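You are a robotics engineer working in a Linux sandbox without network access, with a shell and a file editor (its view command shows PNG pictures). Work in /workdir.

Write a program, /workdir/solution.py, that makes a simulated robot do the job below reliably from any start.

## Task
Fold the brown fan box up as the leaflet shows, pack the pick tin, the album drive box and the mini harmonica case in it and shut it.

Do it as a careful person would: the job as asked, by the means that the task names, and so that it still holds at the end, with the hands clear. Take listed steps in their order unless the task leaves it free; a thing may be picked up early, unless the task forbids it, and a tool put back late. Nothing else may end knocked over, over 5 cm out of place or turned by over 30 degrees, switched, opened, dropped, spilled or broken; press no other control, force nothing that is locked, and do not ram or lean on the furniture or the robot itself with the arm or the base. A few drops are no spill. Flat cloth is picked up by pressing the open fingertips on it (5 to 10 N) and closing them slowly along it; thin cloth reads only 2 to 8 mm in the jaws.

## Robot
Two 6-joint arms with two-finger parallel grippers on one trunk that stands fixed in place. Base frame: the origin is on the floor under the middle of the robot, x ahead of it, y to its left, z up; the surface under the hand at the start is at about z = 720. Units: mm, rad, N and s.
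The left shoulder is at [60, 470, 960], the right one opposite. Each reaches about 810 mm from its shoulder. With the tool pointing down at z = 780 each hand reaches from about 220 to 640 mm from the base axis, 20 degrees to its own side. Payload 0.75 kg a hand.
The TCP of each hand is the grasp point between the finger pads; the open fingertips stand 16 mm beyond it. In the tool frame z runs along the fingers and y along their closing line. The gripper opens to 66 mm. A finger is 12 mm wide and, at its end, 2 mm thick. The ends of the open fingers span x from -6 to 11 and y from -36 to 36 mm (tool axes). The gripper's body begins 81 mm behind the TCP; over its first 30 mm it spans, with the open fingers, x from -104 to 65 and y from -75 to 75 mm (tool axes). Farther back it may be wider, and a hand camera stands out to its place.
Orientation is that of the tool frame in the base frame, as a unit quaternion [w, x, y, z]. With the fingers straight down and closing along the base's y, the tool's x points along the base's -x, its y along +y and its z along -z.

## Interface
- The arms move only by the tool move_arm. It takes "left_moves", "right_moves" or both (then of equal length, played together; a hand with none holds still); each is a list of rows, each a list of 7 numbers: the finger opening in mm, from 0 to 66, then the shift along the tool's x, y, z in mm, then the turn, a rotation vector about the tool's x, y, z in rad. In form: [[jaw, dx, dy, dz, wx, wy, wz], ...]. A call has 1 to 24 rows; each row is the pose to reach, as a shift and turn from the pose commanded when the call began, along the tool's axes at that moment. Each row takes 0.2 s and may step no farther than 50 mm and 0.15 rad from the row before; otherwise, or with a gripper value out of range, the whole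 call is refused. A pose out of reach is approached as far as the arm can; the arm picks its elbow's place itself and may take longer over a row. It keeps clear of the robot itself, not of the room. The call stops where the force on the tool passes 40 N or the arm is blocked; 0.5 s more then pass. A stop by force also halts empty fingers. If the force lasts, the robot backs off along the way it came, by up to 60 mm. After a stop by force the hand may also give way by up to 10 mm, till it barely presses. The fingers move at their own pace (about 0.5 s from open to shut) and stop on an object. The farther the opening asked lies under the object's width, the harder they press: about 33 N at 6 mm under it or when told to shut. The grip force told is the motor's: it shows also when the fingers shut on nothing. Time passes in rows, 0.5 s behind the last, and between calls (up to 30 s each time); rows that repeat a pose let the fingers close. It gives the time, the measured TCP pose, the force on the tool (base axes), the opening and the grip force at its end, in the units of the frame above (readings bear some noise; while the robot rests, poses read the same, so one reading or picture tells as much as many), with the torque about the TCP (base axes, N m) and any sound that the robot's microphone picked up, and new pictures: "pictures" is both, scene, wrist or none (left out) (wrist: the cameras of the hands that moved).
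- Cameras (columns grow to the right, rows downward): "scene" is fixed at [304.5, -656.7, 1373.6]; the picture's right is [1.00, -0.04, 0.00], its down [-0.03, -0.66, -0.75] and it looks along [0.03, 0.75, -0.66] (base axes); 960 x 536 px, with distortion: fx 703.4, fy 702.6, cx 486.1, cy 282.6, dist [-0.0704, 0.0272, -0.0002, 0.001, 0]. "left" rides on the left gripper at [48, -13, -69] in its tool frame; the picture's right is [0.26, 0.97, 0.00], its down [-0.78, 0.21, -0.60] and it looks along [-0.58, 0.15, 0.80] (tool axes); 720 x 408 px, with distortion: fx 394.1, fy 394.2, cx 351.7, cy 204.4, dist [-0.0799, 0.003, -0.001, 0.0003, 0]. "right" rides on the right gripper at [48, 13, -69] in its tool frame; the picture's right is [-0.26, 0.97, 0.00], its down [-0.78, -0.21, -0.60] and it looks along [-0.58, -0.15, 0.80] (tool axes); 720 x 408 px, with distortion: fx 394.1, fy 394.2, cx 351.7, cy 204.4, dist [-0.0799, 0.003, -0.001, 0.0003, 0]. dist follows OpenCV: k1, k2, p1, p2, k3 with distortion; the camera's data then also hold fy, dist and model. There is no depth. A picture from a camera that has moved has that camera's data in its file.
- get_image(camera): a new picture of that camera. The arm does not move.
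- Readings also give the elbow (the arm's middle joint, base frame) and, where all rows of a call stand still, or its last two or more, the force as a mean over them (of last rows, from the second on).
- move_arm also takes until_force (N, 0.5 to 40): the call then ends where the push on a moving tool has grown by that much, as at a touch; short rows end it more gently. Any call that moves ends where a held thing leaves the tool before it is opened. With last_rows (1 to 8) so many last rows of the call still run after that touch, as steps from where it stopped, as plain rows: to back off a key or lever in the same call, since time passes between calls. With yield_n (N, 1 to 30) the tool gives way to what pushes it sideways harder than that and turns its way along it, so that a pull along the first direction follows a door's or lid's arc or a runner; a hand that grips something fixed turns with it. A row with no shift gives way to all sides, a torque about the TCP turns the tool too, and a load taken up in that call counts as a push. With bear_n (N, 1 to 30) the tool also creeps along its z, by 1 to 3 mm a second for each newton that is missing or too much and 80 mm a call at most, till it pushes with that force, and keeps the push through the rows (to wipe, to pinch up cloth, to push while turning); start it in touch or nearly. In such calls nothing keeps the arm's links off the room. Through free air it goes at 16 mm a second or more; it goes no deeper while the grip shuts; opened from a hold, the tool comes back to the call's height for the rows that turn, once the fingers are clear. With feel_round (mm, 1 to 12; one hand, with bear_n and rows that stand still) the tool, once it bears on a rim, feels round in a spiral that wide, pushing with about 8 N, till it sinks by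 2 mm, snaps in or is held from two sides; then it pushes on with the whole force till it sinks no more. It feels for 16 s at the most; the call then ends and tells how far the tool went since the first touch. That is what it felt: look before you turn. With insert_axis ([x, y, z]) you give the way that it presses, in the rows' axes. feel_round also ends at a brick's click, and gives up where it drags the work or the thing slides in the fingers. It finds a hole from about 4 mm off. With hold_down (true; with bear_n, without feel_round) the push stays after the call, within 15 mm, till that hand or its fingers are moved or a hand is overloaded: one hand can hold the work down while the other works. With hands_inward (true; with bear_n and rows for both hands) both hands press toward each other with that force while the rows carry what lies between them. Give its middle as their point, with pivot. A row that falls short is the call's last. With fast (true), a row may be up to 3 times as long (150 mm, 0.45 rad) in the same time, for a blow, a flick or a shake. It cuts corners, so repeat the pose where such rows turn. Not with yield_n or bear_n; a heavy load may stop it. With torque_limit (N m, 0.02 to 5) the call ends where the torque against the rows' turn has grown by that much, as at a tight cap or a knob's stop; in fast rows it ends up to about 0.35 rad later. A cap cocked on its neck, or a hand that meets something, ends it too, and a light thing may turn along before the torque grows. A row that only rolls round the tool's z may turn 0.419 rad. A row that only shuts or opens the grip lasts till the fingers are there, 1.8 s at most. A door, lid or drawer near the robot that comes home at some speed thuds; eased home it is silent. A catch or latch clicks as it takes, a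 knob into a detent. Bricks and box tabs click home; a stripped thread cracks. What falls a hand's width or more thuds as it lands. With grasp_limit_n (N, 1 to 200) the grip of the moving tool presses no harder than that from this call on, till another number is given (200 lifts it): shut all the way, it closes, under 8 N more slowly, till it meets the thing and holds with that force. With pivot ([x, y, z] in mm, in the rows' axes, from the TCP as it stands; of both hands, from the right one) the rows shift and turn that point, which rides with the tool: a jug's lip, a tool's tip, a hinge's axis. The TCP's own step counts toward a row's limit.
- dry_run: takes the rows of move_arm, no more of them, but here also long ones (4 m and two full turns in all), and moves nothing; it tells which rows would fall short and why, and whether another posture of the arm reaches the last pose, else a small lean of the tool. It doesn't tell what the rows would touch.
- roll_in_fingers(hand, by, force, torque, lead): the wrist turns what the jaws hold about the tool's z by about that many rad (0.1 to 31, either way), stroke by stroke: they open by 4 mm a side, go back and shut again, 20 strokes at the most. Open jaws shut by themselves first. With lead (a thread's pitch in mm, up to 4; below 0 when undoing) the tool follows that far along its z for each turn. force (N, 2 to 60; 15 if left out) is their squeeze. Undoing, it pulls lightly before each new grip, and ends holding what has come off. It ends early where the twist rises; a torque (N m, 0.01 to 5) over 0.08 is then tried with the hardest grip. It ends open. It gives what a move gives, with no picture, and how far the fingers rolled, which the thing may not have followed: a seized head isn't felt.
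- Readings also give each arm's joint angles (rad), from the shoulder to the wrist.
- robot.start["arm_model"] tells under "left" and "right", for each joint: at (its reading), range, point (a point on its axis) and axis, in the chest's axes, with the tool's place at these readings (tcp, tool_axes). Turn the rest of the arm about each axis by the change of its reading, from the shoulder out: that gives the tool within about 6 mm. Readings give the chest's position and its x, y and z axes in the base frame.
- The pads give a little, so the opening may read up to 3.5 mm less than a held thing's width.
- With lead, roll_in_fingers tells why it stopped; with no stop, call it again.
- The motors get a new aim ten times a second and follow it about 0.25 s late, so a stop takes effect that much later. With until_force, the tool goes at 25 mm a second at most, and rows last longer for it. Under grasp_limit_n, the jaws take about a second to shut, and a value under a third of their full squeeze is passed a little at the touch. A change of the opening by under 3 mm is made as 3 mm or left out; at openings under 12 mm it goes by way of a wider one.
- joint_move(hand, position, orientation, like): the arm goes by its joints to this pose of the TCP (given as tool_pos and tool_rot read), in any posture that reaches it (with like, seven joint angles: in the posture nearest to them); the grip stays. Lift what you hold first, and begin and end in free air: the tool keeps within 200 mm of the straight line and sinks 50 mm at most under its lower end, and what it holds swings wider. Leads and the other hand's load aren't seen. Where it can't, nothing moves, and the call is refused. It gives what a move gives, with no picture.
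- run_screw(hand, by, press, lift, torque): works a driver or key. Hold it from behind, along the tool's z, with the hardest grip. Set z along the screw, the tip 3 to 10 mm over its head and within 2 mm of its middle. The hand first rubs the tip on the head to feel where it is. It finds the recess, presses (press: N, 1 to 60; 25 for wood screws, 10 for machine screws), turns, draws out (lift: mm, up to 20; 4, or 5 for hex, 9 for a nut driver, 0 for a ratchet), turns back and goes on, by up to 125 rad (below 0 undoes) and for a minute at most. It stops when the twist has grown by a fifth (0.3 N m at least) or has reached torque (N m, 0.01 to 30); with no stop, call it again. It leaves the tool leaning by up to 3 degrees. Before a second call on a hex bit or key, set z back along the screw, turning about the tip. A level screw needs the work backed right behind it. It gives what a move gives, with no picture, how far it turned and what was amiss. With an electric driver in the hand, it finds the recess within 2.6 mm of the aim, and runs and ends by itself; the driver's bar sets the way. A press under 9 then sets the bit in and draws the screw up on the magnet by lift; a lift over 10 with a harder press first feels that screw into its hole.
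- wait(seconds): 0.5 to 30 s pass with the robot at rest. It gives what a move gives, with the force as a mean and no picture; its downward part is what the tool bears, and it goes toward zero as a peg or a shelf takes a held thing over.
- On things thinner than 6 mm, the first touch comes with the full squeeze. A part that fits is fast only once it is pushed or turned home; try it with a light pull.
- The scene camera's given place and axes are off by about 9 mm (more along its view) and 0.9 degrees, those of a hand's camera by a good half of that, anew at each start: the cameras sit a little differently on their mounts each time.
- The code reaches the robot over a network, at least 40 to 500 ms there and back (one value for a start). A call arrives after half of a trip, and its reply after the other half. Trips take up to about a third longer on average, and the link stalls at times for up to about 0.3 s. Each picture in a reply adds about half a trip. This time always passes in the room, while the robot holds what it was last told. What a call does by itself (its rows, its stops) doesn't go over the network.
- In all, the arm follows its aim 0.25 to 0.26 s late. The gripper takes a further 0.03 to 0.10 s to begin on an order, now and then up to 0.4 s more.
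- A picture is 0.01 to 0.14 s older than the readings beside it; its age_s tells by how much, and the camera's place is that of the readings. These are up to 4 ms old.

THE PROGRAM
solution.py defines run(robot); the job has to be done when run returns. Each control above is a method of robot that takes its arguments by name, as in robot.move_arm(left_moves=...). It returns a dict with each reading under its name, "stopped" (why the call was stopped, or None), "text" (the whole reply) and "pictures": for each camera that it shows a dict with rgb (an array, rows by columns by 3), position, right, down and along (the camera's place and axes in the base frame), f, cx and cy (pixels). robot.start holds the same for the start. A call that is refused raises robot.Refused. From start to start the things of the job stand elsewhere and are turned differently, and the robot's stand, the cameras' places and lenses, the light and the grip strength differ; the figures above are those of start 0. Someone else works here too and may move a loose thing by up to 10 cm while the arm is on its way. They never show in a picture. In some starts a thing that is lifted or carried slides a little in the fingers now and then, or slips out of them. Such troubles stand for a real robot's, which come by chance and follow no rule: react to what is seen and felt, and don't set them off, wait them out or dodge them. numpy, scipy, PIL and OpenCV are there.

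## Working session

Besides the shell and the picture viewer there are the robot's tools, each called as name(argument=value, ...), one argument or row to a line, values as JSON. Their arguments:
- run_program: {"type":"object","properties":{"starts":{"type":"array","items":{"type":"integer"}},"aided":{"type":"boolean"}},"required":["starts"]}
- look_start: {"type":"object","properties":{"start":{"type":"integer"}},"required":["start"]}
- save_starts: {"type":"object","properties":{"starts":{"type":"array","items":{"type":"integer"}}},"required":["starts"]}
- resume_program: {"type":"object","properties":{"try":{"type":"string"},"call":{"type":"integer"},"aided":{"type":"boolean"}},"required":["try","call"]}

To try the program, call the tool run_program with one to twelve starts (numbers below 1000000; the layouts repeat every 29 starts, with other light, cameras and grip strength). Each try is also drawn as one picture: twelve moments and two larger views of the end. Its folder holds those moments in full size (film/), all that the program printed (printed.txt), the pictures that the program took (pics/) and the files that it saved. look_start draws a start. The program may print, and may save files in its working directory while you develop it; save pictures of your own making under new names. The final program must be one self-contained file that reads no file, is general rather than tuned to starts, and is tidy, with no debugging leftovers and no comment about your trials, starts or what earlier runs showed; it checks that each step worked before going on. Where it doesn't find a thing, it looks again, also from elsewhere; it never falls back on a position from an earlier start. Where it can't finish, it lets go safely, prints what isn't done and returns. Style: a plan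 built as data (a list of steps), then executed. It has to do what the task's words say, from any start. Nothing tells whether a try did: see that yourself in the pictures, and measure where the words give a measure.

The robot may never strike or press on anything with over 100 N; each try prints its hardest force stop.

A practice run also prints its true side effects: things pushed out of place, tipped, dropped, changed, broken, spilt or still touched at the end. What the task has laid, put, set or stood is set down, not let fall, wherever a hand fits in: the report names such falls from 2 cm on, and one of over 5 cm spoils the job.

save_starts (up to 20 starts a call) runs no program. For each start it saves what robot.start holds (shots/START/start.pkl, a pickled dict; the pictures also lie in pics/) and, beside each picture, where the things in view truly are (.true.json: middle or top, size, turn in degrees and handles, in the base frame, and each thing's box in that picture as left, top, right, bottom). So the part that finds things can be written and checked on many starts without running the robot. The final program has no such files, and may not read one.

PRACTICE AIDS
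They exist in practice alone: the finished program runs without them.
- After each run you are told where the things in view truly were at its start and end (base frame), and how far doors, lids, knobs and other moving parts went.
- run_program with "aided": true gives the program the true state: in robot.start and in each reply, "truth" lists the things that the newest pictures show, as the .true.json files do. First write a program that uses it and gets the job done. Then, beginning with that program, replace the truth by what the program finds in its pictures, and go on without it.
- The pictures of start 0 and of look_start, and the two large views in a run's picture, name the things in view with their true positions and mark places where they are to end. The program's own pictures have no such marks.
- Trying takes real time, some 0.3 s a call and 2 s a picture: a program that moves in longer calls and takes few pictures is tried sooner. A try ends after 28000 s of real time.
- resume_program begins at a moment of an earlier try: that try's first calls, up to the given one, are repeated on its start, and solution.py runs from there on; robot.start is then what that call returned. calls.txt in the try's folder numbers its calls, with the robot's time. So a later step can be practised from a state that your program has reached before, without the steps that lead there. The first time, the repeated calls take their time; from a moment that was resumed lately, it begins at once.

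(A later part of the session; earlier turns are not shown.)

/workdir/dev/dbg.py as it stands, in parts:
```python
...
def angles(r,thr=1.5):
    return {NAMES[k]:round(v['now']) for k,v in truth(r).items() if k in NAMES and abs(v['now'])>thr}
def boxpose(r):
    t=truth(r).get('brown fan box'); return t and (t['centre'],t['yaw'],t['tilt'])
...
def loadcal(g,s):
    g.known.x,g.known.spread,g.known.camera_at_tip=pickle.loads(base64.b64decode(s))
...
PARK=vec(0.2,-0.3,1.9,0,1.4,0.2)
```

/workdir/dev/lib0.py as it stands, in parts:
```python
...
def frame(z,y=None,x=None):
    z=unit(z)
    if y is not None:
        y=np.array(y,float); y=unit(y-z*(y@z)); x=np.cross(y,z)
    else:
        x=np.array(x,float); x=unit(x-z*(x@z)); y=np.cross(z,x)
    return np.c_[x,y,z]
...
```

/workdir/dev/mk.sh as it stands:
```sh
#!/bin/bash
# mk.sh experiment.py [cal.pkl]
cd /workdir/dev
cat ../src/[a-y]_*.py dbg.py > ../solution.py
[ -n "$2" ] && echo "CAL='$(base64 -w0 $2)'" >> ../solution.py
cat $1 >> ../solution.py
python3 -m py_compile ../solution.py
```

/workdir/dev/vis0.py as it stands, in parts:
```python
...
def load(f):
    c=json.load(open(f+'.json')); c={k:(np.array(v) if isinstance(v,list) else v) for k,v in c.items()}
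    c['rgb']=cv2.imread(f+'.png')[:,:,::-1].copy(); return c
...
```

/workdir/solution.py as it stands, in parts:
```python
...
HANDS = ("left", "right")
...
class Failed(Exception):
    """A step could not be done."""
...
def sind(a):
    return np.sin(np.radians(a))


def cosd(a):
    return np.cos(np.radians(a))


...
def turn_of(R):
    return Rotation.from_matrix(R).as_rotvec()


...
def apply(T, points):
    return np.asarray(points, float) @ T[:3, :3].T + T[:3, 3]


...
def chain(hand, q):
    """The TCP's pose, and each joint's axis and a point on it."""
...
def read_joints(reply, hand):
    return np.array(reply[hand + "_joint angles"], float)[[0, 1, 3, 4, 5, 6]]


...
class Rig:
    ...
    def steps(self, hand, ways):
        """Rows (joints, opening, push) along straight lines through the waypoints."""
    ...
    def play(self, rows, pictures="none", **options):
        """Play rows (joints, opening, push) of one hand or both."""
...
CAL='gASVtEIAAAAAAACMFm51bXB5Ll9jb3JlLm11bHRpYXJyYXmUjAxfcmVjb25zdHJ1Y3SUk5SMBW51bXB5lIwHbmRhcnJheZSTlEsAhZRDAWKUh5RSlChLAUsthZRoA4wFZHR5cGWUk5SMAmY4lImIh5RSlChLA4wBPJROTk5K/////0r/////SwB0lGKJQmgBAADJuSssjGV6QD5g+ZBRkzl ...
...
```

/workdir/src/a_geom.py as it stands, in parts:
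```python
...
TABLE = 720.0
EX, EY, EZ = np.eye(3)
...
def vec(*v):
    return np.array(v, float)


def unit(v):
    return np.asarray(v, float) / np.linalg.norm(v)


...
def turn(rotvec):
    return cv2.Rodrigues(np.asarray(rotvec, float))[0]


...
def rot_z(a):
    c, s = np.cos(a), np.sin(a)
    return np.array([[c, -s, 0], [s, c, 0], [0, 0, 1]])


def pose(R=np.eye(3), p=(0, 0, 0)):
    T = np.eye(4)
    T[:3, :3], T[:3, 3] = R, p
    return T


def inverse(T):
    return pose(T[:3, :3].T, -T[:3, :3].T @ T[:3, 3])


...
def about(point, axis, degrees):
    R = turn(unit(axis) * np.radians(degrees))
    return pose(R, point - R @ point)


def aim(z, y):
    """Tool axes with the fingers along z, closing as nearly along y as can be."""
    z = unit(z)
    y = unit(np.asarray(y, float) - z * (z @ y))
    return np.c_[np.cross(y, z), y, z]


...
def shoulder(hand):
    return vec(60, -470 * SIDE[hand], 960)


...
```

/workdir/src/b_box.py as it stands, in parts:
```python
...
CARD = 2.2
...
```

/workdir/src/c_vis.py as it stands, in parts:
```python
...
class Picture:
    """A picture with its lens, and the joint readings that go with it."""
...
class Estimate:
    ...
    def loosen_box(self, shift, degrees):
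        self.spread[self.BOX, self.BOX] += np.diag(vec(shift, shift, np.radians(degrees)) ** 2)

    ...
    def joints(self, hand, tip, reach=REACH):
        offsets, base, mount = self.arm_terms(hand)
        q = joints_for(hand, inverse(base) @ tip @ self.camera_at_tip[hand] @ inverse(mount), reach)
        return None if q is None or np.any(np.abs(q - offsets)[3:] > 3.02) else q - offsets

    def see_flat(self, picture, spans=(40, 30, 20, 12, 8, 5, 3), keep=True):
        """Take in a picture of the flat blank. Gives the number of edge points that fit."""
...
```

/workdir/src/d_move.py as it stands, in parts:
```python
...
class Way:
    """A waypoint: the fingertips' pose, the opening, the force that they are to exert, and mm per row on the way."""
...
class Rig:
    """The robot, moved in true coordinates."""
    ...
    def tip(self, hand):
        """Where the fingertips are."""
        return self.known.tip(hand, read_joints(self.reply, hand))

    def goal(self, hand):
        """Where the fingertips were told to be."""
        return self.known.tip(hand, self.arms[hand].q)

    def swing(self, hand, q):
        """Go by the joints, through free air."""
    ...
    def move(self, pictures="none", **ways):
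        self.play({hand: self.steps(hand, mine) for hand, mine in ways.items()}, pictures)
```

run_program(
  starts=[12],
  aided=true,
)

```text
start 12: the program crashed; ended at 183 s after 65 calls; force stops 0; side effects: none; picture: runs/011_start12/film.png
truly, at the start (base frame, mm): brown fan box middle [422.0, 25.0, 721.0], turned -159.0 degrees; pick tin middle [321.0, -351.0, 732.0], turned -93.0 degrees; brown fan box inside top [422.0, 24.0, 723.0], turned -159.0 degrees; album drive box middle [395.0, -350.0, 733.0], turned -89.0 degrees; mini harmonica case middle [465.0, -349.0, 734.0], turned -85.0 degrees; merchandise tray middle [393.0, -350.0, 725.0], turned -89.0 degrees; folded tour t-shirt middle [431.0, -541.0, 772.0], turned -90.0 degrees; folded tour t-shirt middle [427.0, -539.0, 751.0], turned -89.0 degrees; folded tour t-shirt middle [427.0, -545.0, 730.0], turned -91.0 degrees; brown fan box right side middle [318.0, -15.0, 721.0], turned to 0.0 degrees (shut 90.0, open 0.0); brown fan box right front ear middle [284.0, 74.0, 721.0], turned to -0.0 degrees (shut 90.0, open 0.0); brown fan box right lid wing middle [395.0, -183.0, 721.0], turned to 0.0 degrees (shut 90.0, open 0.0); brown fan box right back ear middle [352.0, -101.0, 721.0], turned to 0.0 degrees (shut 90.0, open 0.0); brown fan box front wall middle [388.0, 112.0, 721.0], turned to -0.0 degrees (shut 90.0, open 0.0); brown fan box wall top middle [378.0, 138.0, 721.0], turned to -0.0 degrees (shut 90.0, open 0.0); brown fan box back wall middle [455.0, -62.0, 721.0], turned to -0.0 degrees (shut 90.0, open 0.0)
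truly, at the end (base frame, mm): brown fan box middle [434.0, 28.0, 721.0], turned -158.0 degrees; pick tin middle [321.0, -351.0, 732.0], turned -93.0 degrees; brown fan box inside top [435.0, 27.0, 723.0], turned -158.0 degrees; album drive box middle [395.0, -350.0, 733.0], turned -89.0 degrees; mini harmonica case middle [465.0, -349.0, 734.0], turned -85.0 degrees; brown fan box front wall middle [400.0, 115.0, 722.0], turned to 0.1 degrees (shut 90.0, open 0.0); brown fan box wall top middle [390.0, 140.0, 722.0], turned to -0.0 degrees (shut 90.0, open 0.0); brown fan box right side middle [332.0, -13.0, 722.0], turned to 0.1 degrees (shut 90.0, open 0.0); brown fan box inner wall middle [379.0, 165.0, 722.0], turned to -0.0 degrees (shut 90.0, open 0.0); brown fan box right front ear middle [297.0, 75.0, 722.0], turned to 0.1 degrees (shut 90.0, open 0.0); brown fan box left side middle [537.0, 70.0, 722.0], turned to 0.1 degrees (shut 90.0, open 0.0); brown fan box back wall middle [469.0, -58.0, 722.0], turned to 0.0 degrees (shut 90.0, open 0.0); brown fan box left front ear middle [502.0, 158.0, 722.0], turned to 0.1 degrees (shut 90.0, open 0.0); brown fan box right back ear middle [367.0, -99.0, 722.0], turned to 0.1 degrees (shut 90.0, open 0.0); brown fan box left back ear middle [572.0, -17.0, 722.0], turned to 0.1 degrees (shut 90.0, open 0.0); brown fan box lid middle [502.0, -140.0, 722.0], turned to 0.0 degrees (shut 90.0, open 0.0)
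truly, parts that move: brown fan box right side turns from 90 (shut) to 0 (open) degrees: 0 at the start, 0 to 1.3 on the way, 0.1 at the end; brown fan box right front ear turns from 90 (shut) to 0 (open) degrees: -0 at the start, -0 to 0.2 on the way, 0.1 at the end; brown fan box right lid wing turns from 90 (shut) to 0 (open) degrees: 0 at the start, 0 to 0 on the way, -0 at the end; brown fan box right back ear turns from 90 (shut) to 0 (open) degrees: 0 at the start, 0 to 0.1 on the way, 0.1 at the end; brown fan box front wall turns from 90 (shut) to 0 (open) degrees: -0 at the start, -0 to 0.1 on the way, 0.1 at the end; brown fan box wall top turns from 90 (shut) to 0 (open) degrees: -0 at the start, -0 to -0 on the way, -0 at the end; brown fan box back wall turns from 90 (shut) to 0 (open) degrees: -0 at the start, -0 to 0.1 on the way, 0 at the end; brown fan box left side turns from 90 (shut) to 0 (open) degrees: 0 at the start, 0 to 0.1 on the way, 0.1 at the end
.1] {} ([430.0, 29.0, 721.0], -158.0)
open lean 25 slant 20 f 4 err [-14.4  10.2   3.6] {} ([430.0, 29.0, 721.0], -158.0)
open lean 25 slant 20 f 7 err [-25.8  18.8   8.3] {} ([431.0, 29.0, 721.0], -158.0)
closed lean 0 slant 0 f 4 err [-14.8   8.1   2.1] {} ([431.0, 29.0, 721.0], -158.0)
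closed lean 0 slant 0 f 7 err [-27.5  15.1   5.1] {'side+': 1} ([431.0, 29.0, 721.0], -158.0)
  flattened err [-0.4 -0.4  0.4] {'side+': 1} ([431.0, 29.0, 721.0], -158.0)
closed lean -14 slant 0 f 4 err [-16.1   8.3   2.2] {} ([431.0, 29.0, 721.0], -158.0)
closed lean -14 slant 0 f 7 err [-27.9  17.1   2.6] {} ([431.0, 29.0, 721.0], -158.0)
closed lean -14 slant 25 f 4 err [-17.4  10.8   1.4] {} ([431.0, 29.0, 721.0], -158.0)
closed lean -14 slant 25 f 7 err [-32.   19.8   4.5] {} ([431.0, 29.0, 721.0], -157.0)
closed lean 15 slant 0 f 4 err [-12.7   7.1   3.2] {} ([431.0, 29.0, 721.0], -157.0)
closed lean 15 slant 0 f 7 err [-23.   14.7   5. ] {} ([431.0, 29.0, 721.0], -157.0)
narrow lean 0 slant 0 f 4 err [-15.    8.    2.1] {} ([431.0, 29.0, 721.0], -157.0)
narrow lean 0 slant 0 f 7 err [-27.3  16.3   4.3] {} ([431.0, 29.0, 721.0], -157.0)
narrow lean -10 slant 25 f 4 err [-17.9   9.9   2.7] {} ([431.0, 29.0, 721.0], -157.0)
narrow lean -10 slant 25 f 7 err [-30.9  19.9   2.6] {} ([432.0, 30.0, 721.0], -157.0)
narrow lean 15 slant 0 f 4 err [-14.    7.8   3. ] {} ([432.0, 30.0, 721.0], -157.0)
narrow lean 15 slant 0 f 7 err [-23.1  15.5   4. ] {} ([432.0, 30.0, 721.0], -157.0)
Traceback (most recent call last):
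  File "solution.py", line 613, in run
    g.move(left=[Way(pose(p=EZ*70)@T,66),Way(T,66,pace=8),Way(T,66,(0,0,-6)),Way(pose(p=(-60,70,0))@T,66,(0,0,-6),pace=10),Way(pose(p=(-60,70,0))@T,66),Way(pose(p=(-60,70,60))@T,66)])
    ~~~~~~^^^^^^^^^^^^^^^^^^^^^^^^^^^^^^^^^^^^^^^^^^^^^^^^^^^^^^^^^^^^^^^^^^^^^^^^^^^^^^^^^^^^^^^^^^^^^^^^^^^^^^^^^^^^^^^^^^^^^^^^^^^^^^^^^^^^^^^^^^^^^^^^^^^^^^^^^^^^^^^^^^^^^^^^^^^^^
  File "solution.py", line 546, in move
    self.play({hand: self.steps(hand, mine) for hand, mine in ways.items()}, pictures)
                     ~~~~~~~~~~^^^^^^^^^^^^
  File "solution.py", line 511, in steps
    raise Failed(f"the {hand} hand cannot reach {np.round(way.tip[:3, 3])}")
<run_path>.Failed: the left hand cannot reach [434.  28. 792.]
```

```bash
cd /workdir; head -10 runs/011_start12/printed.txt | cut -c1-200
```

```text
open lean 8 slant 0 f 4 err [-14.9   9.8   2.1] {} ([422.0, 25.0, 721.0], -159.0)
open lean 8 slant 0 f 7 err [-27.   20.6   6.2] {} ([425.0, 26.0, 721.0], -159.0)
open lean 8 slant 15 f 4 err [-15.9  11.1   2.6] {} ([425.0, 26.0, 721.0], -159.0)
open lean 8 slant 15 f 7 err [-29.5  21.1   7. ] {} ([428.0, 27.0, 721.0], -159.0)
open lean 8 slant 30 f 4 err [-17.1  12.9   3.4] {} ([428.0, 27.0, 721.0], -158.0)
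open lean 8 slant 30 f 7 err [-30.8  25.9   4.6] {} ([429.0, 28.0, 721.0], -158.0)
open lean 4 slant 30 f 4 err [-16.6  12.8   2.4] {'side+': 1} ([429.0, 28.0, 721.0], -158.0)
open lean 4 slant 30 f 7 err [-28.7  22.    5.1] {} ([430.0, 29.0, 721.0], -158.0)
open lean 25 slant 20 f 4 err [-14.4  10.2   3.6] {} ([430.0, 29.0, 721.0], -158.0)
open lean 25 slant 20 f 7 err [-25.8  18.8   8.3] {} ([431.0, 29.0, 721.0], -158.0)
```

```bash
cd /workdir; cat > dev/e9.py <<'E'
def run(robot):
    g=Rig(robot); loadcal(g,CAL); B=g.known.box()
    def P(p,R,off=(0,0,0)): return B@pose(R,vec(*p)-R@vec(*off))
    def brief(h,tag):
        a=inverse(B)@g.tip(h); b=inverse(B)@g.goal(h); print(tag,'err',(a-b)[:3,3],angles(g.reply,0.5),boxpose(g.reply)[:2],B[:2,3],'F',g.reply['left_ft_force'],g.reply['right_ft_force'])
    h='left'
    def box():
        c,y,_=boxpose(g.reply); return pose(rot_z(np.radians(y)),[c[0],c[1],TABLE])
    up=lambda T,z: pose(p=EZ*z)@T
    def turning(p,f,deg,rho,amp):
        T=box()@pose(aim(-EZ,EX),vec(*p,CARD))
        if abs(g.known.joints(h,T,620)[5])>1.6: T=T@pose(rot_z(np.pi))
        g.move(**{h:[Way(up(T,50),66),Way(up(T,8),66),Way(T,66,pace=4),Way(T,66,(0,0,-f))]}); y0=boxpose(g.reply)
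        rad=unit((T[:3,3]-shoulder(h))*(1,1,0)); n=max(1,int(round(np.radians(abs(deg))*rho/(4*amp))))
        ways=[Way(pose(p=rad*amp*[0,1,0,-1][k%4])@about(T[:3,3],EZ,deg*k/(4*n))@T,66,(0,0,-f),pace=amp+.1) for k in range(1,4*n+1)]
        g.move(**{h:ways}); T=ways[-1].tip
        g.move(**{h:[Way(T,66),Way(up(T,50),66)]}); print('turn',p,f,deg,'rho',4*n*amp/np.radians(abs(deg)),amp,y0,boxpose(g.reply))
    RL=aim([0.3,0.8,-1],[-1,0,0]); H=P((0,-20,4),RL); N=-16*EZ
    g.swing('left',g.known.joints('left',P((0,-20,120),RL)))
    g.move(left=[Way(P((0,-20,12),RL),0),Way(H,0,pace=4),Way(H,0,(0,0,-10)),Way(H,0,N*1.1),Way(H,0,N)])
    X=B[:3,0]; Y=0; first=True
    for name,lean,slant,jaw,narrow in [('open',8,0,66,0),('open',8,15,66,0),('open',4,30,66,0),
                                  ('closed',0,0,0,0),('closed',-14,0,0,0),('closed',-14,25,0,0),('narrow',0,0,0,1),('narrow',-10,25,0,1)]:
        R=turn(EY*np.radians(lean))@turn(-EX*np.radians(slant))@aim(-EZ,[0,-1,0] if narrow else [-1,0,0])
        if jaw: C=np.array([[x,y,0] for x in(-5,5) for y in(-33,-34.6)])
        else: C=np.array([[x,y,0] for x in(-5,5) for y in(-1.6,1.6)])
        W=C@R.T; low=W[:,2].min(); lead=W[W[:,2]<low+2.2,0].min()
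        def Q(x,z): return B@pose(R,vec(x-lead,Y,z-low))
        if first: g.swing('right',g.known.joints('right',Q(150,120))); first=False
        for f in (8,):
            g.move(pictures='wrist',right=[Way(Q(143,35),jaw)])
            g.known.loosen_box(2,0.4); n=g.known.see_flat(Picture(g.reply,'right'),spans=(20,12,8,5,3)); B=g.known.box()
            g.move(right=[Way(Q(138,6),jaw,pace=10),Way(Q(138,0),jaw,pace=3),Way(Q(138,0),jaw,(0,0,-4))]); brief('right',f'{name} lean {lean} slant {slant} f {f} n {n}\n   down')
            g.move(right=[Way(Q(134.5,0),jaw,-X*f*u+(0,0,-4),pace=3) for u in(.3,.6,1,1)],left=[Way(H,0,X*f*u*.6+N) for u in(0,.3,.6,1,1)]); brief('right','   pushed')
            g.move(right=[Way(Q(134.5,0),jaw,-X*f+(0,0,-2))]+[Way(Q(86.5+np.sqrt(48**2-z*z),z),jaw,-X*f,pace=3) for z in (2,4,6,9,12,15,18)])
            brief('right','   lifted')
            g.move(right=[Way(Q(133,18),jaw),Way(Q(148,25),jaw)],left=[Way(H,0,N)])
        if angles(g.reply,.5).get('side+',0)>=1:
            RC=aim([-0.2,0,-1],[-1,0,0])
            g.move(right=[Way(P((148,Y,30),RC),0),Way(P((125,Y,25),RC),0),Way(P((125,Y,2),RC),0,(0,0,-8),pace=6),Way(P((125,Y,30),RC),0)]); brief('right','   flattened')
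    g.move(right=[Way(pose(p=EZ*60)@g.goal('right'))]); g.swing('right',PARK)
    g.move(left=[Way(H,0),Way(P((0,-20,60),RL),66)])
    T=box()@pose(aim(-EZ,EX),vec(0,-50,CARD))
    g.move(left=[Way(pose(p=EZ*50)@T,66),Way(T,66,pace=8),Way(T,66,(0,0,-6)),Way(pose(p=(-70,70,0))@T,66,(0,0,-6),pace=10),Way(pose(p=(-70,70,0))@T,66),Way(pose(p=(-70,70,50))@T,66)])
    turning((0,0),6,-30,200,12); turning((0,0),6,30,100,12); turning((0,93),6,-30,100,12); turning((0,93),6,30,50,7)
E
dev/mk.sh e9.py cal12.pkl
```

```text
(no output)
```

run_program(
  starts=[12],
  aided=true,
)

```text
start 12: the program crashed; ended at 99 s after 47 calls; force stops 0; side effects: none; picture: runs/012_start12/film.png
truly, at the start (base frame, mm): brown fan box middle [422.0, 25.0, 721.0], turned -159.0 degrees; pick tin middle [321.0, -351.0, 732.0], turned -93.0 degrees; brown fan box inside top [422.0, 24.0, 723.0], turned -159.0 degrees; album drive box middle [395.0, -350.0, 733.0], turned -89.0 degrees; mini harmonica case middle [465.0, -349.0, 734.0], turned -85.0 degrees; merchandise tray middle [393.0, -350.0, 725.0], turned -89.0 degrees; folded tour t-shirt middle [431.0, -541.0, 772.0], turned -90.0 degrees; folded tour t-shirt middle [427.0, -539.0, 751.0], turned -89.0 degrees; folded tour t-shirt middle [427.0, -545.0, 730.0], turned -91.0 degrees; brown fan box right side middle [318.0, -15.0, 721.0], turned to 0.0 degrees (shut 90.0, open 0.0); brown fan box right front ear middle [284.0, 74.0, 721.0], turned to -0.0 degrees (shut 90.0, open 0.0); brown fan box right lid wing middle [395.0, -183.0, 721.0], turned to 0.0 degrees (shut 90.0, open 0.0); brown fan box right back ear middle [352.0, -101.0, 721.0], turned to 0.0 degrees (shut 90.0, open 0.0);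 brown fan box front wall middle [388.0, 112.0, 721.0], turned to -0.0 degrees (shut 90.0, open 0.0); brown fan box wall top middle [378.0, 138.0, 721.0], turned to -0.0 degrees (shut 90.0, open 0.0); brown fan box back wall middle [455.0, -62.0, 721.0], turned to -0.0 degrees (shut 90.0, open 0.0)
truly, at the end (base frame, mm): brown fan box middle [432.0, 26.0, 721.0], turned -159.0 degrees; pick tin middle [321.0, -351.0, 732.0], turned -93.0 degrees; brown fan box inside top [432.0, 25.0, 723.0], turned -159.0 degrees; album drive box middle [395.0, -350.0, 733.0], turned -89.0 degrees; mini harmonica case middle [465.0, -349.0, 734.0], turned -85.0 degrees; brown fan box front wall middle [398.0, 113.0, 722.0], turned to 0.0 degrees (shut 90.0, open 0.0); brown fan box wall top middle [388.0, 139.0, 722.0], turned to -0.0 degrees (shut 90.0, open 0.0); brown fan box right side middle [329.0, -14.0, 722.0], turned to 0.5 degrees (shut 90.0, open 0.0); brown fan box inner wall middle [379.0, 164.0, 722.0], turned to -0.0 degrees (shut 90.0, open 0.0); brown fan box left side middle [535.0, 66.0, 722.0], turned to 0.1 degrees (shut 90.0, open 0.0); brown fan box back wall middle [465.0, -61.0, 722.0], turned to 0.0 degrees (shut 90.0, open 0.0); brown fan box right front ear middle [295.0, 75.0, 722.0], turned to 0.2 degrees (shut 90.0, open 0.0); brown fan box left front ear middle [501.0, 155.0, 722.0], turned to 0.1 degrees (shut 90.0, open 0.0); brown fan box right back ear middle [362.0, -100.0, 722.0], turned to 0.1 degrees (shut 90.0, open 0.0); brown fan box left back ear middle [568.0, -21.0, 722.0], turned to 0.4 degrees (shut 90.0, open 0.0); brown fan box lid middle [497.0, -143.0, 722.0], turned to -0.0 degrees (shut 90.0, open 0.0)
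truly, parts that move: brown fan box right side turns from 90 (shut) to 0 (open) degrees: 0 at the start, 0 to 14.9 on the way, 0.5 at the end; brown fan box right front ear turns from 90 (shut) to 0 (open) degrees: -0 at the start, -0 to 0.2 on the way, 0.2 at the end; brown fan box right lid wing turns from 90 (shut) to 0 (open) degrees: 0 at the start, 0 to 0 on the way, 0 at the end; brown fan box right back ear turns from 90 (shut) to 0 (open) degrees: 0 at the start, 0 to 0.2 on the way, 0.1 at the end; brown fan box front wall turns from 90 (shut) to 0 (open) degrees: -0 at the start, -0 to -0 on the way, 0 at the end; brown fan box wall top turns from 90 (shut) to 0 (open) degrees: -0 at the start, -0 to -0 on the way, -0 at the end; brown fan box back wall turns from 90 (shut) to 0 (open) degrees: -0 at the start, -0 to -0 on the way, 0 at the end; brown fan box left side turns from 90 (shut) to 0 (open) degrees: 0 at the start, 0 to 0.1 on the way, 0.1 at the end
0) [426.   24.3] F [12.1, 1.2, 18.2] [-13.5, -7.1, 4.9]
   lifted err [ 0.4 -1.5 -7. ] {'side+': 15} ([425.0, 27.0, 721.0], -158.0) [426.   24.3] F [5.9, 3.3, 19.0] [-11.0, -4.7, -6.4]
closed lean -14 slant 25 f 8 n 0
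   down err [ 0.6  1.4 -0.4] {} ([425.0, 27.0, 721.0], -158.0) [426.   24.3] F [-3.7, 4.3, 18.8] [-0.1, -2.6, 11.2]
   pushed err [-3.2  0.6  0.4] {} ([426.0, 27.0, 721.0], -158.0) [426.   24.3] F [6.9, 4.2, 18.8] [-17.7, -10.8, 5.1]
   lifted err [-1.4  0.3 -7.2] {'side+': 12} ([426.0, 27.0, 721.0], -158.0) [426.   24.3] F [5.6, 5.9, 21.0] [-13.5, -4.4, -6.5]
narrow lean 0 slant 0 f 8 n 73
   down err [ 0.2  0.5 -0.6] {} ([426.0, 27.0, 721.0], -158.0) [426.6  27.1] F [-5.5, 5.4, 19.2] [-2.1, -3.2, 6.1]
   pushed err [ 0.3 -0.4 -0.6] {} ([426.0, 27.0, 721.0], -158.0) [426.6  27.1] F [7.5, 3.7, 21.4] [-14.7, -9.6, 4.0]
   lifted err [-31.2  20.9   4.5] {'side+': 1} ([426.0, 27.0, 721.0], -158.0) [426.6  27.1] F [6.5, 5.1, 21.0] [0.4, 1.0, -4.5]
   flattened err [-0.1 -0.8  0.2] {} ([426.0, 27.0, 721.0], -158.0) [426.6  27.1] F [-3.9, 3.8, 20.1] [-0.2, 0.4, -4.6]
narrow lean -10 slant 25 f 8 n 61
   down err [ 1.4  0.2 -0.2] {} ([426.0, 27.0, 721.0], -158.0) [426.6  26.9] F [-2.9, 2.0, 16.4] [-1.1, -2.0, 10.1]
   pushed err [-0.5  0.  -0. ] {} ([426.0, 27.0, 721.0], -158.0) [426.6  26.9] F [7.1, 1.7, 17.4] [-18.2, -11.1, 9.6]
   lifted err [ 2.6 -0.3 -9.4] {'side+': 11} ([427.0, 27.0, 721.0], -158.0) [426.6  26.9] F [7.3, 2.8, 18.2] [-14.0, -5.0, -7.2]
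Traceback (most recent call last):
  File "solution.py", line 612, in run
    g.move(left=[Way(pose(p=EZ*50)@T,66),Way(T,66,pace=8),Way(T,66,(0,0,-6)),Way(pose(p=(-70,70,0))@T,66,(0,0,-6),pace=10),Way(pose(p=(-70,70,0))@T,66),Way(pose(p=(-70,70,50))@T,66)])
    ~~~~~~^^^^^^^^^^^^^^^^^^^^^^^^^^^^^^^^^^^^^^^^^^^^^^^^^^^^^^^^^^^^^^^^^^^^^^^^^^^^^^^^^^^^^^^^^^^^^^^^^^^^^^^^^^^^^^^^^^^^^^^^^^^^^^^^^^^^^^^^^^^^^^^^^^^^^^^^^^^^^^^^^^^^^^^^^^^^^
  File "solution.py", line 546, in move
    self.play({hand: self.steps(hand, mine) for hand, mine in ways.items()}, pictures)
                     ~~~~~~~~~~^^^^^^^^^^^^
  File "solution.py", line 511, in steps
    raise Failed(f"the {hand} hand cannot reach {np.round(way.tip[:3, 3])}")
<run_path>.Failed: the left hand cannot reach [414.  73. 772.]
```

```bash
cd /workdir; head -24 runs/012_start12/printed.txt | cut -c1-200
```

```text
open lean 8 slant 0 f 8 n 125
   down err [ 0.5 -0.9 -0.2] {} ([422.0, 25.0, 721.0], -159.0) [423.8  24.3] F [-1.7, 0.8, 18.9] [-0.2, 3.0, 8.9]
   pushed err [-1.3 -0.6  0.7] {} ([422.0, 25.0, 721.0], -159.0) [423.8  24.3] F [5.3, 3.3, 17.2] [-12.4, -7.0, 1.5]
   lifted err [ 1.  -0.4 -7.6] {'side+': 13} ([422.0, 26.0, 721.0], -159.0) [423.8  24.3] F [5.6, 3.9, 19.4] [-12.7, -4.9, -6.5]
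open lean 8 slant 15 f 8 n 70
   down err [ 2.   1.5 -0.2] {} ([422.0, 25.0, 721.0], -159.0) [424.1  23.5] F [-3.7, 2.2, 18.7] [-2.4, -3.3, 8.3]
   pushed err [-3.1  2.2  0.5] {} ([423.0, 26.0, 721.0], -158.0) [424.1  23.5] F [7.7, 1.0, 19.3] [-15.0, -9.1, 5.0]
   lifted err [-0.9  2.  -7.7] {'side+': 12} ([424.0, 27.0, 721.0], -158.0) [424.1  23.5] F [5.2, 5.1, 20.4] [-12.7, -5.4, -8.3]
open lean 4 slant 30 f 8 n 60
   down err [1.4 0.6 0.4] {} ([424.0, 27.0, 721.0], -158.0) [426.   24.3] F [-7.1, 6.5, 21.4] [-2.2, -4.9, 10.7]
   pushed err [-2.  1.  1.] {} ([424.0, 27.0, 721.0], -158.0) [426.   24.3] F [7.1, 3.9, 18.8] [-18.7, -10.6, 8.7]
   lifted err [ 0.8  1.3 -7.7] {'side+': 12} ([424.0, 27.0, 721.0], -158.0) [426.   24.3] F [7.0, 4.5, 19.9] [-11.4, -3.0, -6.5]
closed lean 0 slant 0 f 8 n 0
   down err [ 0.1 -0.7 -0.4] {} ([424.0, 27.0, 721.0], -158.0) [426.   24.3] F [-3.3, 4.8, 19.4] [-1.0, -0.6, 7.9]
   pushed err [-1.7 -0.3 -0.5] {} ([425.0, 27.0, 721.0], -158.0) [426.   24.3] F [5.9, 2.9, 20.0] [-13.6, -7.0, 2.3]
   lifted err [-0.7  0.2 -6.1] {'side+': 15} ([425.0, 27.0, 721.0], -158.0) [426.   24.3] F [6.9, 3.8, 19.4] [-10.2, -2.5, -7.5]
closed lean -14 slant 0 f 8 n 0
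   down err [-0.4 -0.4 -1.3] {} ([425.0, 27.0, 721.0], -158.0) [426.   24.3] F [-7.5, 6.2, 20.5] [1.1, 2.8, 8.6]
   pushed err [-1.1 -0.8 -1.1] {} ([425.0, 27.0, 721.0], -158.0) [426.   24.3] F [12.1, 1.2, 18.2] [-13.5, -7.1, 4.9]
   lifted err [ 0.4 -1.5 -7. ] {'side+': 15} ([425.0, 27.0, 721.0], -158.0) [426.   24.3] F [5.9, 3.3, 19.0] [-11.0, -4.7, -6.4]
closed lean -14 slant 25 f 8 n 0
   down err [ 0.6  1.4 -0.4] {} ([425.0, 27.0, 721.0], -158.0) [426.   24.3] F [-3.7, 4.3, 18.8] [-0.1, -2.6, 11.2]
   pushed err [-3.2  0.6  0.4] {} ([426.0, 27.0, 721.0], -158.0) [426.   24.3] F [6.9, 4.2, 18.8] [-17.7, -10.8, 5.1]
   lifted err [-1.4  0.3 -7.2] {'side+': 12} ([426.0, 27.0, 721.0], -158.0) [426.   24.3] F [5.6, 5.9, 21.0] [-13.5, -4.4, -6.5]
```

```bash
cd /workdir; cat > src/e_job.py <<'E'


# --------------------------------------------------------------- the steps

PARK = vec(0.2, -0.3, 1.9, 0, 1.4, 0.2)
OTHER = {"left": "right", "right": "left"}
INWARD = {"left": -1, "right": 1}       # along the box's y, from a hand's side toward the other's
HOLD = 16.0
BLANK_MIDDLE = vec(0, 56, 0)


def tool(lean, camera):
    """Tool axes: the hand leans by (x, y) degrees from straight down and has its camera on the given side."""
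    z = -vec(*np.tan(np.radians(lean)), 1)
    return aim(z, np.cross(z, camera))


def raised(T, height):
    return pose(p=EZ * height) @ T


def wrapped(angle):
    return (angle + np.pi) % (2 * np.pi) - np.pi


def yaw_of(T):
    return np.arctan2(T[1, 0], T[0, 0])


class Job(Rig):
    def __init__(self, robot):
        super().__init__(robot)
        self.held = {}

    def way(self, point, axes, jaw=0, push=(0, 0, 0), pace=25.0):
        """A waypoint given in the box frame."""
        B = self.known.box()
        return Way(B @ pose(axes, point), jaw, B[:3, :3] @ np.asarray(push, float), pace)

    def local(self, hand):
        """Where the fingertips are in the box frame."""
        return (inverse(self.known.box()) @ self.tip(hand))[:3, 3]

    def rise(self, hand, height=120.0):
        at = self.goal(hand)
        self.held.pop(hand, None)
        if at[2, 3] < TABLE + height - 5:
            self.move(**{hand: [Way(at), Way(raised(at, TABLE + height - at[2, 3]))]})

    def fly(self, hand, tip, height=120.0):
        """Go to above a pose, over everything."""
        self.rise(hand, height)
        q = self.known.joints(hand, raised(tip, max(0, TABLE + height - tip[2, 3])))
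        if q is None:
            raise Failed(f"the {hand} hand cannot get above {np.round(tip[:3, 3])}")
        self.swing(hand, q)

    def park(self, hand):
        if np.abs(self.arms[hand].q - PARK).max() > 0.05:
            self.rise(hand)
            self.swing(hand, PARK)

    def hold(self, hand, x, y, lean=30):
        """Hold the card down at a spot with the shut fingers, the hand leaning to its own side."""
        R = tool((0, -INWARD[hand] * lean), EY * INWARD[hand])
        self.fly(hand, self.way((x, y, 0), R).tip)
        self.move(**{hand: [self.way((x, y, 14), R)] + [self.way((x, y, 4), R, 0, -EZ * HOLD * u, 4)
                                                       for u in (0, 0.6, 1.1, 1)]})
        self.held[hand] = self.goal(hand)

    def work(self, hand, ways, pictures="none"):
        """Move a hand while the other, if it holds the card, takes up part of its push."""
        rows = {hand: self.steps(hand, ways)}
        holder = OTHER[hand]
        if holder in self.held:
            rows[holder] = [(self.arms[holder].q, 0, -0.6 * push * (1, 1, 0) - EZ * HOLD) for _, _, push in rows[hand]]
        self.play(rows, pictures)

    def shove(self, middle, yaw, spot=(0, 93)):
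        """Slide the card under two fingertips. It turns with them only while it slides, so they scrub to and fro."""
        B, spot, force = self.known.box(), vec(*spot, CARD), 6.0
        start, angle = apply(B, BLANK_MIDDLE), wrapped(yaw - yaw_of(B))
        shift = vec(*middle, TABLE) - start
        hand = "left" if min(start[1], middle[1]) > 10 else "right"
        camera = -np.sign(np.sin(yaw_of(B) + angle / 2) * -1) * EY
        first = B @ pose(tool((0, 0), camera), spot)
        count = 4 * int(max(abs(angle) * 100 / 48, np.linalg.norm(shift) / 40) + 1)
        scrub = unit((start - shoulder(hand)) * (1, 1, 0)) * min(12, abs(angle) * 100 / count)
        ways, last = [], first
        for k in range(1, count + 1):
            T = pose(p=shift * k / count + scrub * (0, 1, 0, -1)[k % 4]) @ about(start, EZ, np.degrees(angle) * k / count) @ first
            ways.append(Way(T, 66, (unit((T - last)[:3, 3]) * 0.3 - EZ) * force, 30))
            last = T
        self.park(OTHER[hand])
        self.fly(hand, first, 80)
        self.move(**{hand: [Way(raised(first, 10), 66), Way(first, 66, pace=5), Way(first, 66, -EZ * force)] + ways
                     + [Way(last, 66, ways[-1].push), Way(last, 66), Way(raised(last, 80), 66)]})
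        B = pose(p=shift) @ about(start, EZ, np.degrees(angle)) @ B
        self.known.x[:3] = B[0, 3], B[1, 3], yaw_of(B)

    def lift_edge(self, hand, hinge, out, width, axes, upto):
        """Turn a flat panel up by pressing the shut fingers against its edge. Gives the waypoints' maker."""
        def at(angle, radius, push=0.0, down=0.0, pace=5.0):
            spoke, ahead = out * cosd(angle) + EZ * sind(angle), EZ * cosd(angle) - out * sind(angle)
            lever = ahead * min(1, angle / 10) * 2.5 if push else 0
            return self.way(hinge + spoke * radius + out * 1.6 + EZ * 1.5 * cosd(angle), axes, 0,
                            -spoke * push - EZ * down + lever, pace)

        beside = hinge + out * (width + 5.5)
        self.fly(hand, self.way(beside, axes).tip)
        self.work(hand, [self.way(beside + EZ * 8, axes), at(0, width + 4, pace=3), at(0, width + 4, down=4)]
                  + [at(0, width, 8 * u, 4) for u in (0.3, 0.6, 1, 1)] + [at(0, width, 8, 2)]
                  + [at(angle, width, 8) for angle in (2.5, 5, 8, 12, 16, 20, 25, 30)])
        self.work(hand, [at(angle, width, 8) for angle in range(36, 61, 6)])
        self.work(hand, [at(60 + 30 * u, width * (1 - 0.22 * u), 8 * (1 - u)) for u in (0.2, 0.4, 0.6, 0.8, 1)])
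        self.work(hand, [at(angle, width * 0.78 + 3, pace=8) for angle in np.arange(upto, 92, -8)[::-1]])
        self.work(hand, [at(angle, width * 0.78 + 3 + (upto - angle) * 0.2, pace=12) for angle in np.arange(upto - 20, 60, -20)])
        self.rise(hand)

    def raise_side(self, s):
        self.lift_edge("left", vec(86.5 * s, 20, 0), EX * s, 48, tool((-14 * s, 24), -EY), 150)

    def turn_ear(self, end, s):
        """Sweep an ear round with one finger, then pinch it flat against its wall."""
        hand = "left" if end == "back" else "right"
        e = -INWARD[hand]
        R = tool((0, 22 * e), -EY * e)

        def at(inner, outer, y, z, pace=10):
            return self.way(((inner + outer) / 2 * s, y * e, z), R, outer - inner, pace=pace)

        ways = [at(116, 116, 98, 70, 25), at(116, 116, 98, 24), at(96, 96, 98, 24)]
        for angle in range(20, 121, 20):
            inner = 98 - 42 * sind(angle)
            ways.append(at(inner, max(inner, min(inner + 66, 90 + angle * 0.4, 116)), 66 + 36 * cosd(angle), 24 + 10 * sind(angle)))
        self.fly(hand, ways[0].tip)
        self.work(hand, ways)
        self.work(hand, [at(62, 112, 30, 28), at(74, 98, 28, 24), at(85, 85, 28, 22), at(85, 85, 28, 22)])
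        self.work(hand, [at(66, 106, 28, 24), at(60, 112, 32, 70)])
        self.rise(hand)
E
cat > dev/dbg.py <<'E'


import pickle,base64,zlib,traceback
np.set_printoptions(precision=1,suppress=True,linewidth=200)
NAMES={'right side':'side+','left side':'side-','front wall':'front','wall top':'top','inner wall':'inner','back wall':'back','lid':'lid','lid flap':'flap','right lid wing':'wing+','left lid wing':'wing-','right front ear':'front ear+','left front ear':'front ear-','right back ear':'back ear+','left back ear':'back ear-'}
SHORT={n:n.replace('front ear','fe').replace('back ear','be').replace('side','s').replace('wing','w') for n in NAMES.values()}
def truth(r):
    T={}
    for x in r.get('truth') or []: T.setdefault(x['name'].replace('brown fan box ',''),x)
    return T
def angles(r): return {NAMES[k]:v['now'] for k,v in truth(r).items() if k in NAMES}
def true_box(r):
    T=truth(r); a=[];b=[]
    for k,p,key in (('brown fan box',(0,0),'centre'),('right side',(86.5,0),'pivot'),('left side',(-86.5,0),'pivot'),('front wall',(0,-69),'pivot'),('back wall',(0,69),'pivot')):
        if k in T: a.append(p); b.append(T[k][key][:2])
    if len(a)<2: return None
    a=np.array(a)@[1,1j]; b=np.array(b)@[1,1j]; w=np.sum((b-b.mean())*np.conj(a-a.mean())); w/=abs(w); c=b.mean()-w*a.mean()
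    return pose(rot_z(np.angle(w)),[c.real,c.imag,TABLE])
class Tap:
    """Counts calls, prints what truly happened, keeps a log."""
    def __init__(s,robot,n=0): s.r=robot; s.start=robot.start; s.Refused=robot.Refused; s.n=n; s.job=None; s.log=[]; s.seen={}; s.quiet=False
    def __getattr__(s,name):
        def f(**k):
            r=getattr(s.r,name)(**k)
            if name=='dry_run': return r
            s.n+=1; g=s.job; hs=[h for h in HANDS if h+'_moves' in k or k.get('hand')==h]
            s.log.append(dict(n=s.n,name=name,hs=hs,r={a:b for a,b in r.items() if a!='pictures'},arms={h:dict(a.__dict__) for h,a in g.arms.items()},known=(g.known.x.copy(),g.known.camera_at_tip)))
            an=angles(r); ch=' '.join(f'{SHORT[n]}={v:.0f}' for n,v in an.items() if abs(v-s.seen.get(n,0))>1.2); s.seen.update({n:v for n,v in an.items() if abs(v-s.seen.get(n,0))>1.2})
            B=inverse(g.known.box()); out=''
            for h in hs:
                if h in getattr(g,'held',{}) and len(hs)>1: continue
                a=B@g.known.tip(h,read_joints(r,h)); b=B@g.goal(h); out+=f" {h[0]} {a[:3,3].round().astype(int)} e{(a-b)[:3,3].round().astype(int)} F{np.round(B[:3,:3]@r[h+'_ft_force']).astype(int)} w{r[h+'_width']:.0f}"
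            TB=true_box(r); d=''
            if TB is not None:
                D=B@s.G@TB; t=truth(r).get('brown fan box',{}).get('tilt',0)
                if np.abs(D[:2,3]).max()>1.5 or abs(yaw_of(D))>0.015 or t: d=f' box{D[:2,3].round().astype(int)} {np.degrees(yaw_of(D)):.0f}'+(f' tilt {t}' if t else '')
            extra=[l for l in r.get('text','').split('\n') if any(w in l for w in('sound','hear','click','short','clear of','thud'))]
            if (name=='move_arm' and (ch or d or not s.quiet)) or ch or extra or r.get('stopped'): print(f'{s.n}{out} | {ch}{d}',*extra,r.get('stopped') or '')
            return r
        return f
def dev(robot,plan,cls=None):
    """plan: list of (name, function(job))."""
    st=pickle.loads(zlib.decompress(base64.b64decode(STATE)))
    tap=Tap(robot,st.get('n',0)); g=(cls or Job)(tap); tap.job=g; first=0
    if 'cal' in st:
        g.known.x,g.known.spread,g.known.camera_at_tip=st['cal']; tap.G=g.known.box()@inverse(true_box(robot.start))
    elif 'known' in st:
        g.known.__dict__.update(st['known']); g.__dict__.update(st['job']); tap.G=st['G']; tap.seen=st['seen']
        for h in HANDS: g.arms[h].__dict__.update(st['arms'][h])
        first=[p[0] for p in plan].index(st['step'])
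    else: tap.G=np.eye(4)
    states={}
    def snap(name): states[name]=pickle.dumps(dict(n=tap.n,step=name,known=g.known.__dict__,arms={h:a.__dict__ for h,a in g.arms.items()},G=tap.G,seen=tap.seen,job={k:v for k,v in g.__dict__.items() if k not in('robot','reply','known','arms')}))
    try:
        for name,f in plan[first:]:
            snap(name); print('==',name,'@',tap.n); f(g)
        snap('end'); print('== end @',tap.n)
    except Exception: print(traceback.format_exc()[-700:])
    print({SHORT[n]:round(v) for n,v in tap.seen.items()})
    pickle.dump(states,open('states.pkl','wb')); pickle.dump(tap.log,open('log.pkl','wb'))
def cheat(g,picture=False):
    if picture or true_box(g.reply) is None: g.reply=g.robot.get_image(camera='scene')
    B=g.robot.G@true_box(g.reply); g.known.x[:3]=B[0,3],B[1,3],yaw_of(B)
    if picture: print('   box',B[:2,3],round(np.degrees(yaw_of(B)),1))
E
cat > dev/mk.py <<'E'
#!/usr/bin/env python3
# mk.py experiment.py [calNN.pkl | RUN step [as_step]]
import sys,glob,pickle,zlib,base64,py_compile
a=sys.argv[1:]; st={}
if len(a)==2: st={'cal':pickle.load(open('/workdir/dev/'+a[1],'rb'))}
elif len(a)>2:
    d=glob.glob(f'/workdir/runs/{a[1]}*')[0]; st=pickle.loads(pickle.load(open(d+'/states.pkl','rb'))[a[2]])
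    if len(a)>3: st['step']=a[3]
    print('resume',d.split('/')[-1],'call',st['n'])
s=''.join(open(f).read() for f in sorted(glob.glob('/workdir/src/[a-y]_*.py')))+open('/workdir/dev/dbg.py').read()
s+="STATE='%s'\n"%base64.b64encode(zlib.compress(pickle.dumps(st))).decode()+open('/workdir/dev/'+a[0]).read()
open('/workdir/solution.py','w').write(s); py_compile.compile('/workdir/solution.py',doraise=True)
E
chmod +x dev/mk.py
cat > dev/f1.py <<'E'
def probe(g):
    for h,y in (('left',50),('right',0)):
        for name,R in (('cam-y lean0',tool((0,0),-EY)),('cam-y 14,24',tool((14,24*-INWARD[h]),EY*INWARD[h])),('cam-x',tool((0,0),-EX)),('cam+x',tool((0,0),EX))):
            q=g.known.joints(h,pose(R,[360,y,800]))
            if q is None: print(h,name,'none'); continue
            g.swing(h,q); arm=g.arms[h]; back=inverse(arm.command); rows=[]
            for x,z in [(360,760),(360,730)]+[(x,722) for x in range(330,180,-10)]:
                q=g.known.joints(h,pose(R,[x,y,z])); T=back@chain(h,q)[0]; rows.append([66.]+T[:3,3].tolist()+turn_of(T[:3,:3]).tolist())
            print(h,name,g.robot.dry_run(**{h+'_moves':rows})['text'][:330].replace('\n',' '))
        g.park(h)
def run(robot):
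    dev(robot,[('look',lambda g:cheat(g,1)),('probe',probe),
      ('centre',lambda g:(g.shove((335,-35),yaw_of(g.known.box())),cheat(g,1))),
      ('turn',lambda g:(g.shove((335,-35),np.radians(-80)),cheat(g,1))),
      ('turn2',lambda g:(g.shove((335,-35),0),cheat(g,1))),
      ('place',lambda g:(g.shove((390,6),0),cheat(g,1))),
      ('place2',lambda g:(g.shove((390,6),0),cheat(g,1))),
    ])
E
dev/mk.py f1.py cal12.pkl
```

```text
(no output)
```

run_program(
  starts=[12],
  aided=true,
)

```text
start 12: the program ran to its end; ended at 57 s after 32 calls; force stops 0; side effects: none; picture: runs/013_start12/film.png
truly, at the start (base frame, mm): brown fan box middle [422.0, 25.0, 721.0], turned -159.0 degrees; pick tin middle [321.0, -351.0, 732.0], turned -93.0 degrees; brown fan box inside top [422.0, 24.0, 723.0], turned -159.0 degrees; album drive box middle [395.0, -350.0, 733.0], turned -89.0 degrees; mini harmonica case middle [465.0, -349.0, 734.0], turned -85.0 degrees; merchandise tray middle [393.0, -350.0, 725.0], turned -89.0 degrees; folded tour t-shirt middle [431.0, -541.0, 772.0], turned -90.0 degrees; folded tour t-shirt middle [427.0, -539.0, 751.0], turned -89.0 degrees; folded tour t-shirt middle [427.0, -545.0, 730.0], turned -91.0 degrees; brown fan box right side middle [318.0, -15.0, 721.0], turned to 0.0 degrees (shut 90.0, open 0.0); brown fan box right front ear middle [284.0, 74.0, 721.0], turned to -0.0 degrees (shut 90.0, open 0.0); brown fan box right lid wing middle [395.0, -183.0, 721.0], turned to 0.0 degrees (shut 90.0, open 0.0); brown fan box right back ear middle [352.0, -101.0, 721.0], turned to 0.0 degrees (shut 90.0, open 0.0); brown fan box front wall middle [388.0, 112.0, 721.0], turned to -0.0 degrees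 (shut 90.0, open 0.0); brown fan box wall top middle [378.0, 138.0, 721.0], turned to -0.0 degrees (shut 90.0, open 0.0); brown fan box back wall middle [455.0, -62.0, 721.0], turned to -0.0 degrees (shut 90.0, open 0.0)
truly, at the end (base frame, mm): brown fan box middle [371.0, 101.0, 722.0], turned -153.0 degrees; brown fan box inside top [372.0, 99.0, 723.0], turned -153.0 degrees; album drive box middle [395.0, -350.0, 733.0], turned -89.0 degrees; mini harmonica case middle [465.0, -349.0, 734.0], turned -85.0 degrees; brown fan box right back ear middle [315.0, -32.0, 722.0], turned to 0.1 degrees (shut 90.0, open 0.0); brown fan box back wall middle [414.0, 18.0, 721.0], turned to 0.0 degrees (shut 90.0, open 0.0); brown fan box right side middle [273.0, 50.0, 722.0], turned to 0.1 degrees (shut 90.0, open 0.0); brown fan box right lid wing middle [366.0, -109.0, 722.0], turned to 0.2 degrees (shut 90.0, open 0.0); brown fan box lid middle [454.0, -61.0, 722.0], turned to 0.0 degrees (shut 90.0, open 0.0); brown fan box right front ear middle [230.0, 135.0, 722.0], turned to 0.0 degrees (shut 90.0, open 0.0); brown fan box front wall middle [329.0, 184.0, 722.0], turned to -0.0 degrees (shut 90.0, open 0.0); brown fan box left back ear middle [512.0, 69.0, 722.0], turned to 0.3 degrees (shut 90.0, open 0.0); brown fan box left side middle [470.0, 151.0, 722.0], turned to 0.4 degrees (shut 90.0, open 0.0); brown fan box wall top middle [316.0, 208.0, 722.0], turned to 0.0 degrees (shut 90.0, open 0.0); brown fan box left lid wing middle [544.0, -18.0, 722.0], turned to 0.2 degrees (shut 90.0, open 0.0); brown fan box lid flap middle [492.0, -135.0, 722.0], turned to -0.0 degrees (shut 90.0, open 0.0)
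truly, parts that move: brown fan box right side turns from 90 (shut) to 0 (open) degrees: 0 at the start, 0 to 0.1 on the way, 0.1 at the end; brown fan box right front ear turns from 90 (shut) to 0 (open) degrees: -0 at the start, -0 to -0 on the way, 0 at the end; brown fan box right lid wing turns from 90 (shut) to 0 (open) degrees: 0 at the start, 0 to 0.2 on the way, 0.2 at the end; brown fan box right back ear turns from 90 (shut) to 0 (open) degrees: 0 at the start, 0 to 0.1 on the way, 0.1 at the end; brown fan box front wall turns from 90 (shut) to 0 (open) degrees: -0 at the start, -0 to -0 on the way, -0 at the end; brown fan box wall top turns from 90 (shut) to 0 (open) degrees: -0 at the start, -0 to -0 on the way, 0 at the end; brown fan box back wall turns from 90 (shut) to 0 (open) degrees: -0 at the start, -0 to -0 on the way, 0 at the end; brown fan box inner wall turns from 90 (shut) to 0 (open) degrees: 0 at the start, 0 to 0 on the way, 0 at the end
last pose from here; it does with the tool turned by [-0.035, 0.524, -0.017] rad about the base axes)
left cam+x left hand would fall short: row 9, 10, 11, 12, 13, 14, 15, 16, 17 (row 9: the arm would meet the robot's body; short by 11.0 mm and 0.0 rad; no clear posture reaches the last pose from here; it does with the tool turned by [-0.035, 0.524, 0.017] rad about the base axes)
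6 l [ 48 -45 120] e[-1  0  0] F[ 0  1 -4] w66 |  
right cam-y lean0 right hand would fall short: row 12, 13, 14, 15, 16, 17 (row 12: the arm would meet the robot's body; short by 10.0 mm and 0.0 rad; no clear posture reaches the last pose from here)
right cam-y 14,24 right hand would fall short: row 13, 14, 15, 16, 17 (row 13: the arm would meet the robot's body; short by 4.0 mm and 0.0 rad; no clear posture reaches the last pose from here)
right cam-x right hand would fall short: row 13, 14, 15, 16, 17 (row 13: the arm would meet the robot's body; short by 8.0 mm and 0.0 rad; no clear posture reaches the last pose from here; it does with the tool turned by [0.017, 0.524, 0.0] rad about the base axes)
right cam+x right hand would fall short: row 8, 9, 10, 11, 12, 13, 14, 15, 16, 17 (row 8: the arm would meet the robot's body; short by 4.0 mm and 0.0 rad; no clear posture reaches the last pose from here; it does with the tool turned by [0.017, 0.524, 0.0] rad about the base axes)
12 r [ 67   1 118] e[ 0  0 -2] F[-1  0 -5] w66 |  
== centre @ 13
15 r [103  62  81] e[ 0  0 -1] F[ 0  0 -5] w66 |  box[ 61 -21] -5 
   box [357.4  23.4] -163.9
== turn @ 16
18 r [ 1 53  4] e[  0  -1 -78] F[ 2  1 -4] w66 |  box[-25 -16] 5 
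19 r [ 1 54 81] e[ 0  0 -1] F[ 1  0 -4] w66 |  box[-25 -16] 5 
   box [377.2  45.6] -159.2
== turn2 @ 20
22 r [19 44  3] e[-36  19 -79] F[-13  -8   2] w66 |  box[-26 -26] 7 
23 r [53 27 81] e[-2  1 -1] F[-3 -1 -5] w66 |  box[-14 -54] 6 
   box [371.6 100.8] -152.8
== place @ 24
Traceback (most recent call last):
  File "solution.py", line 744, in dev
    snap(name); print('==',name,'@',tap.n); f(g)
                                            ~^^^
  File "solution.py", line 769, in <lambda>
    ('place',lambda g:(g.shove((390,6),0),cheat(g,1))),
                       ~~~~~~~^^^^^^^^^^^
  File "solution.py", line 643, in shove
    self.fly(hand, first, 80)
    ~~~~~~~~^^^^^^^^^^^^^^^^^
  File "solution.py", line 603, in fly
    raise Failed(f"the {hand} hand cannot get above {np.round(tip[:3, 3])}")
<run_path>.Failed: the right hand cannot get above [414.  18. 722.]

{}
```

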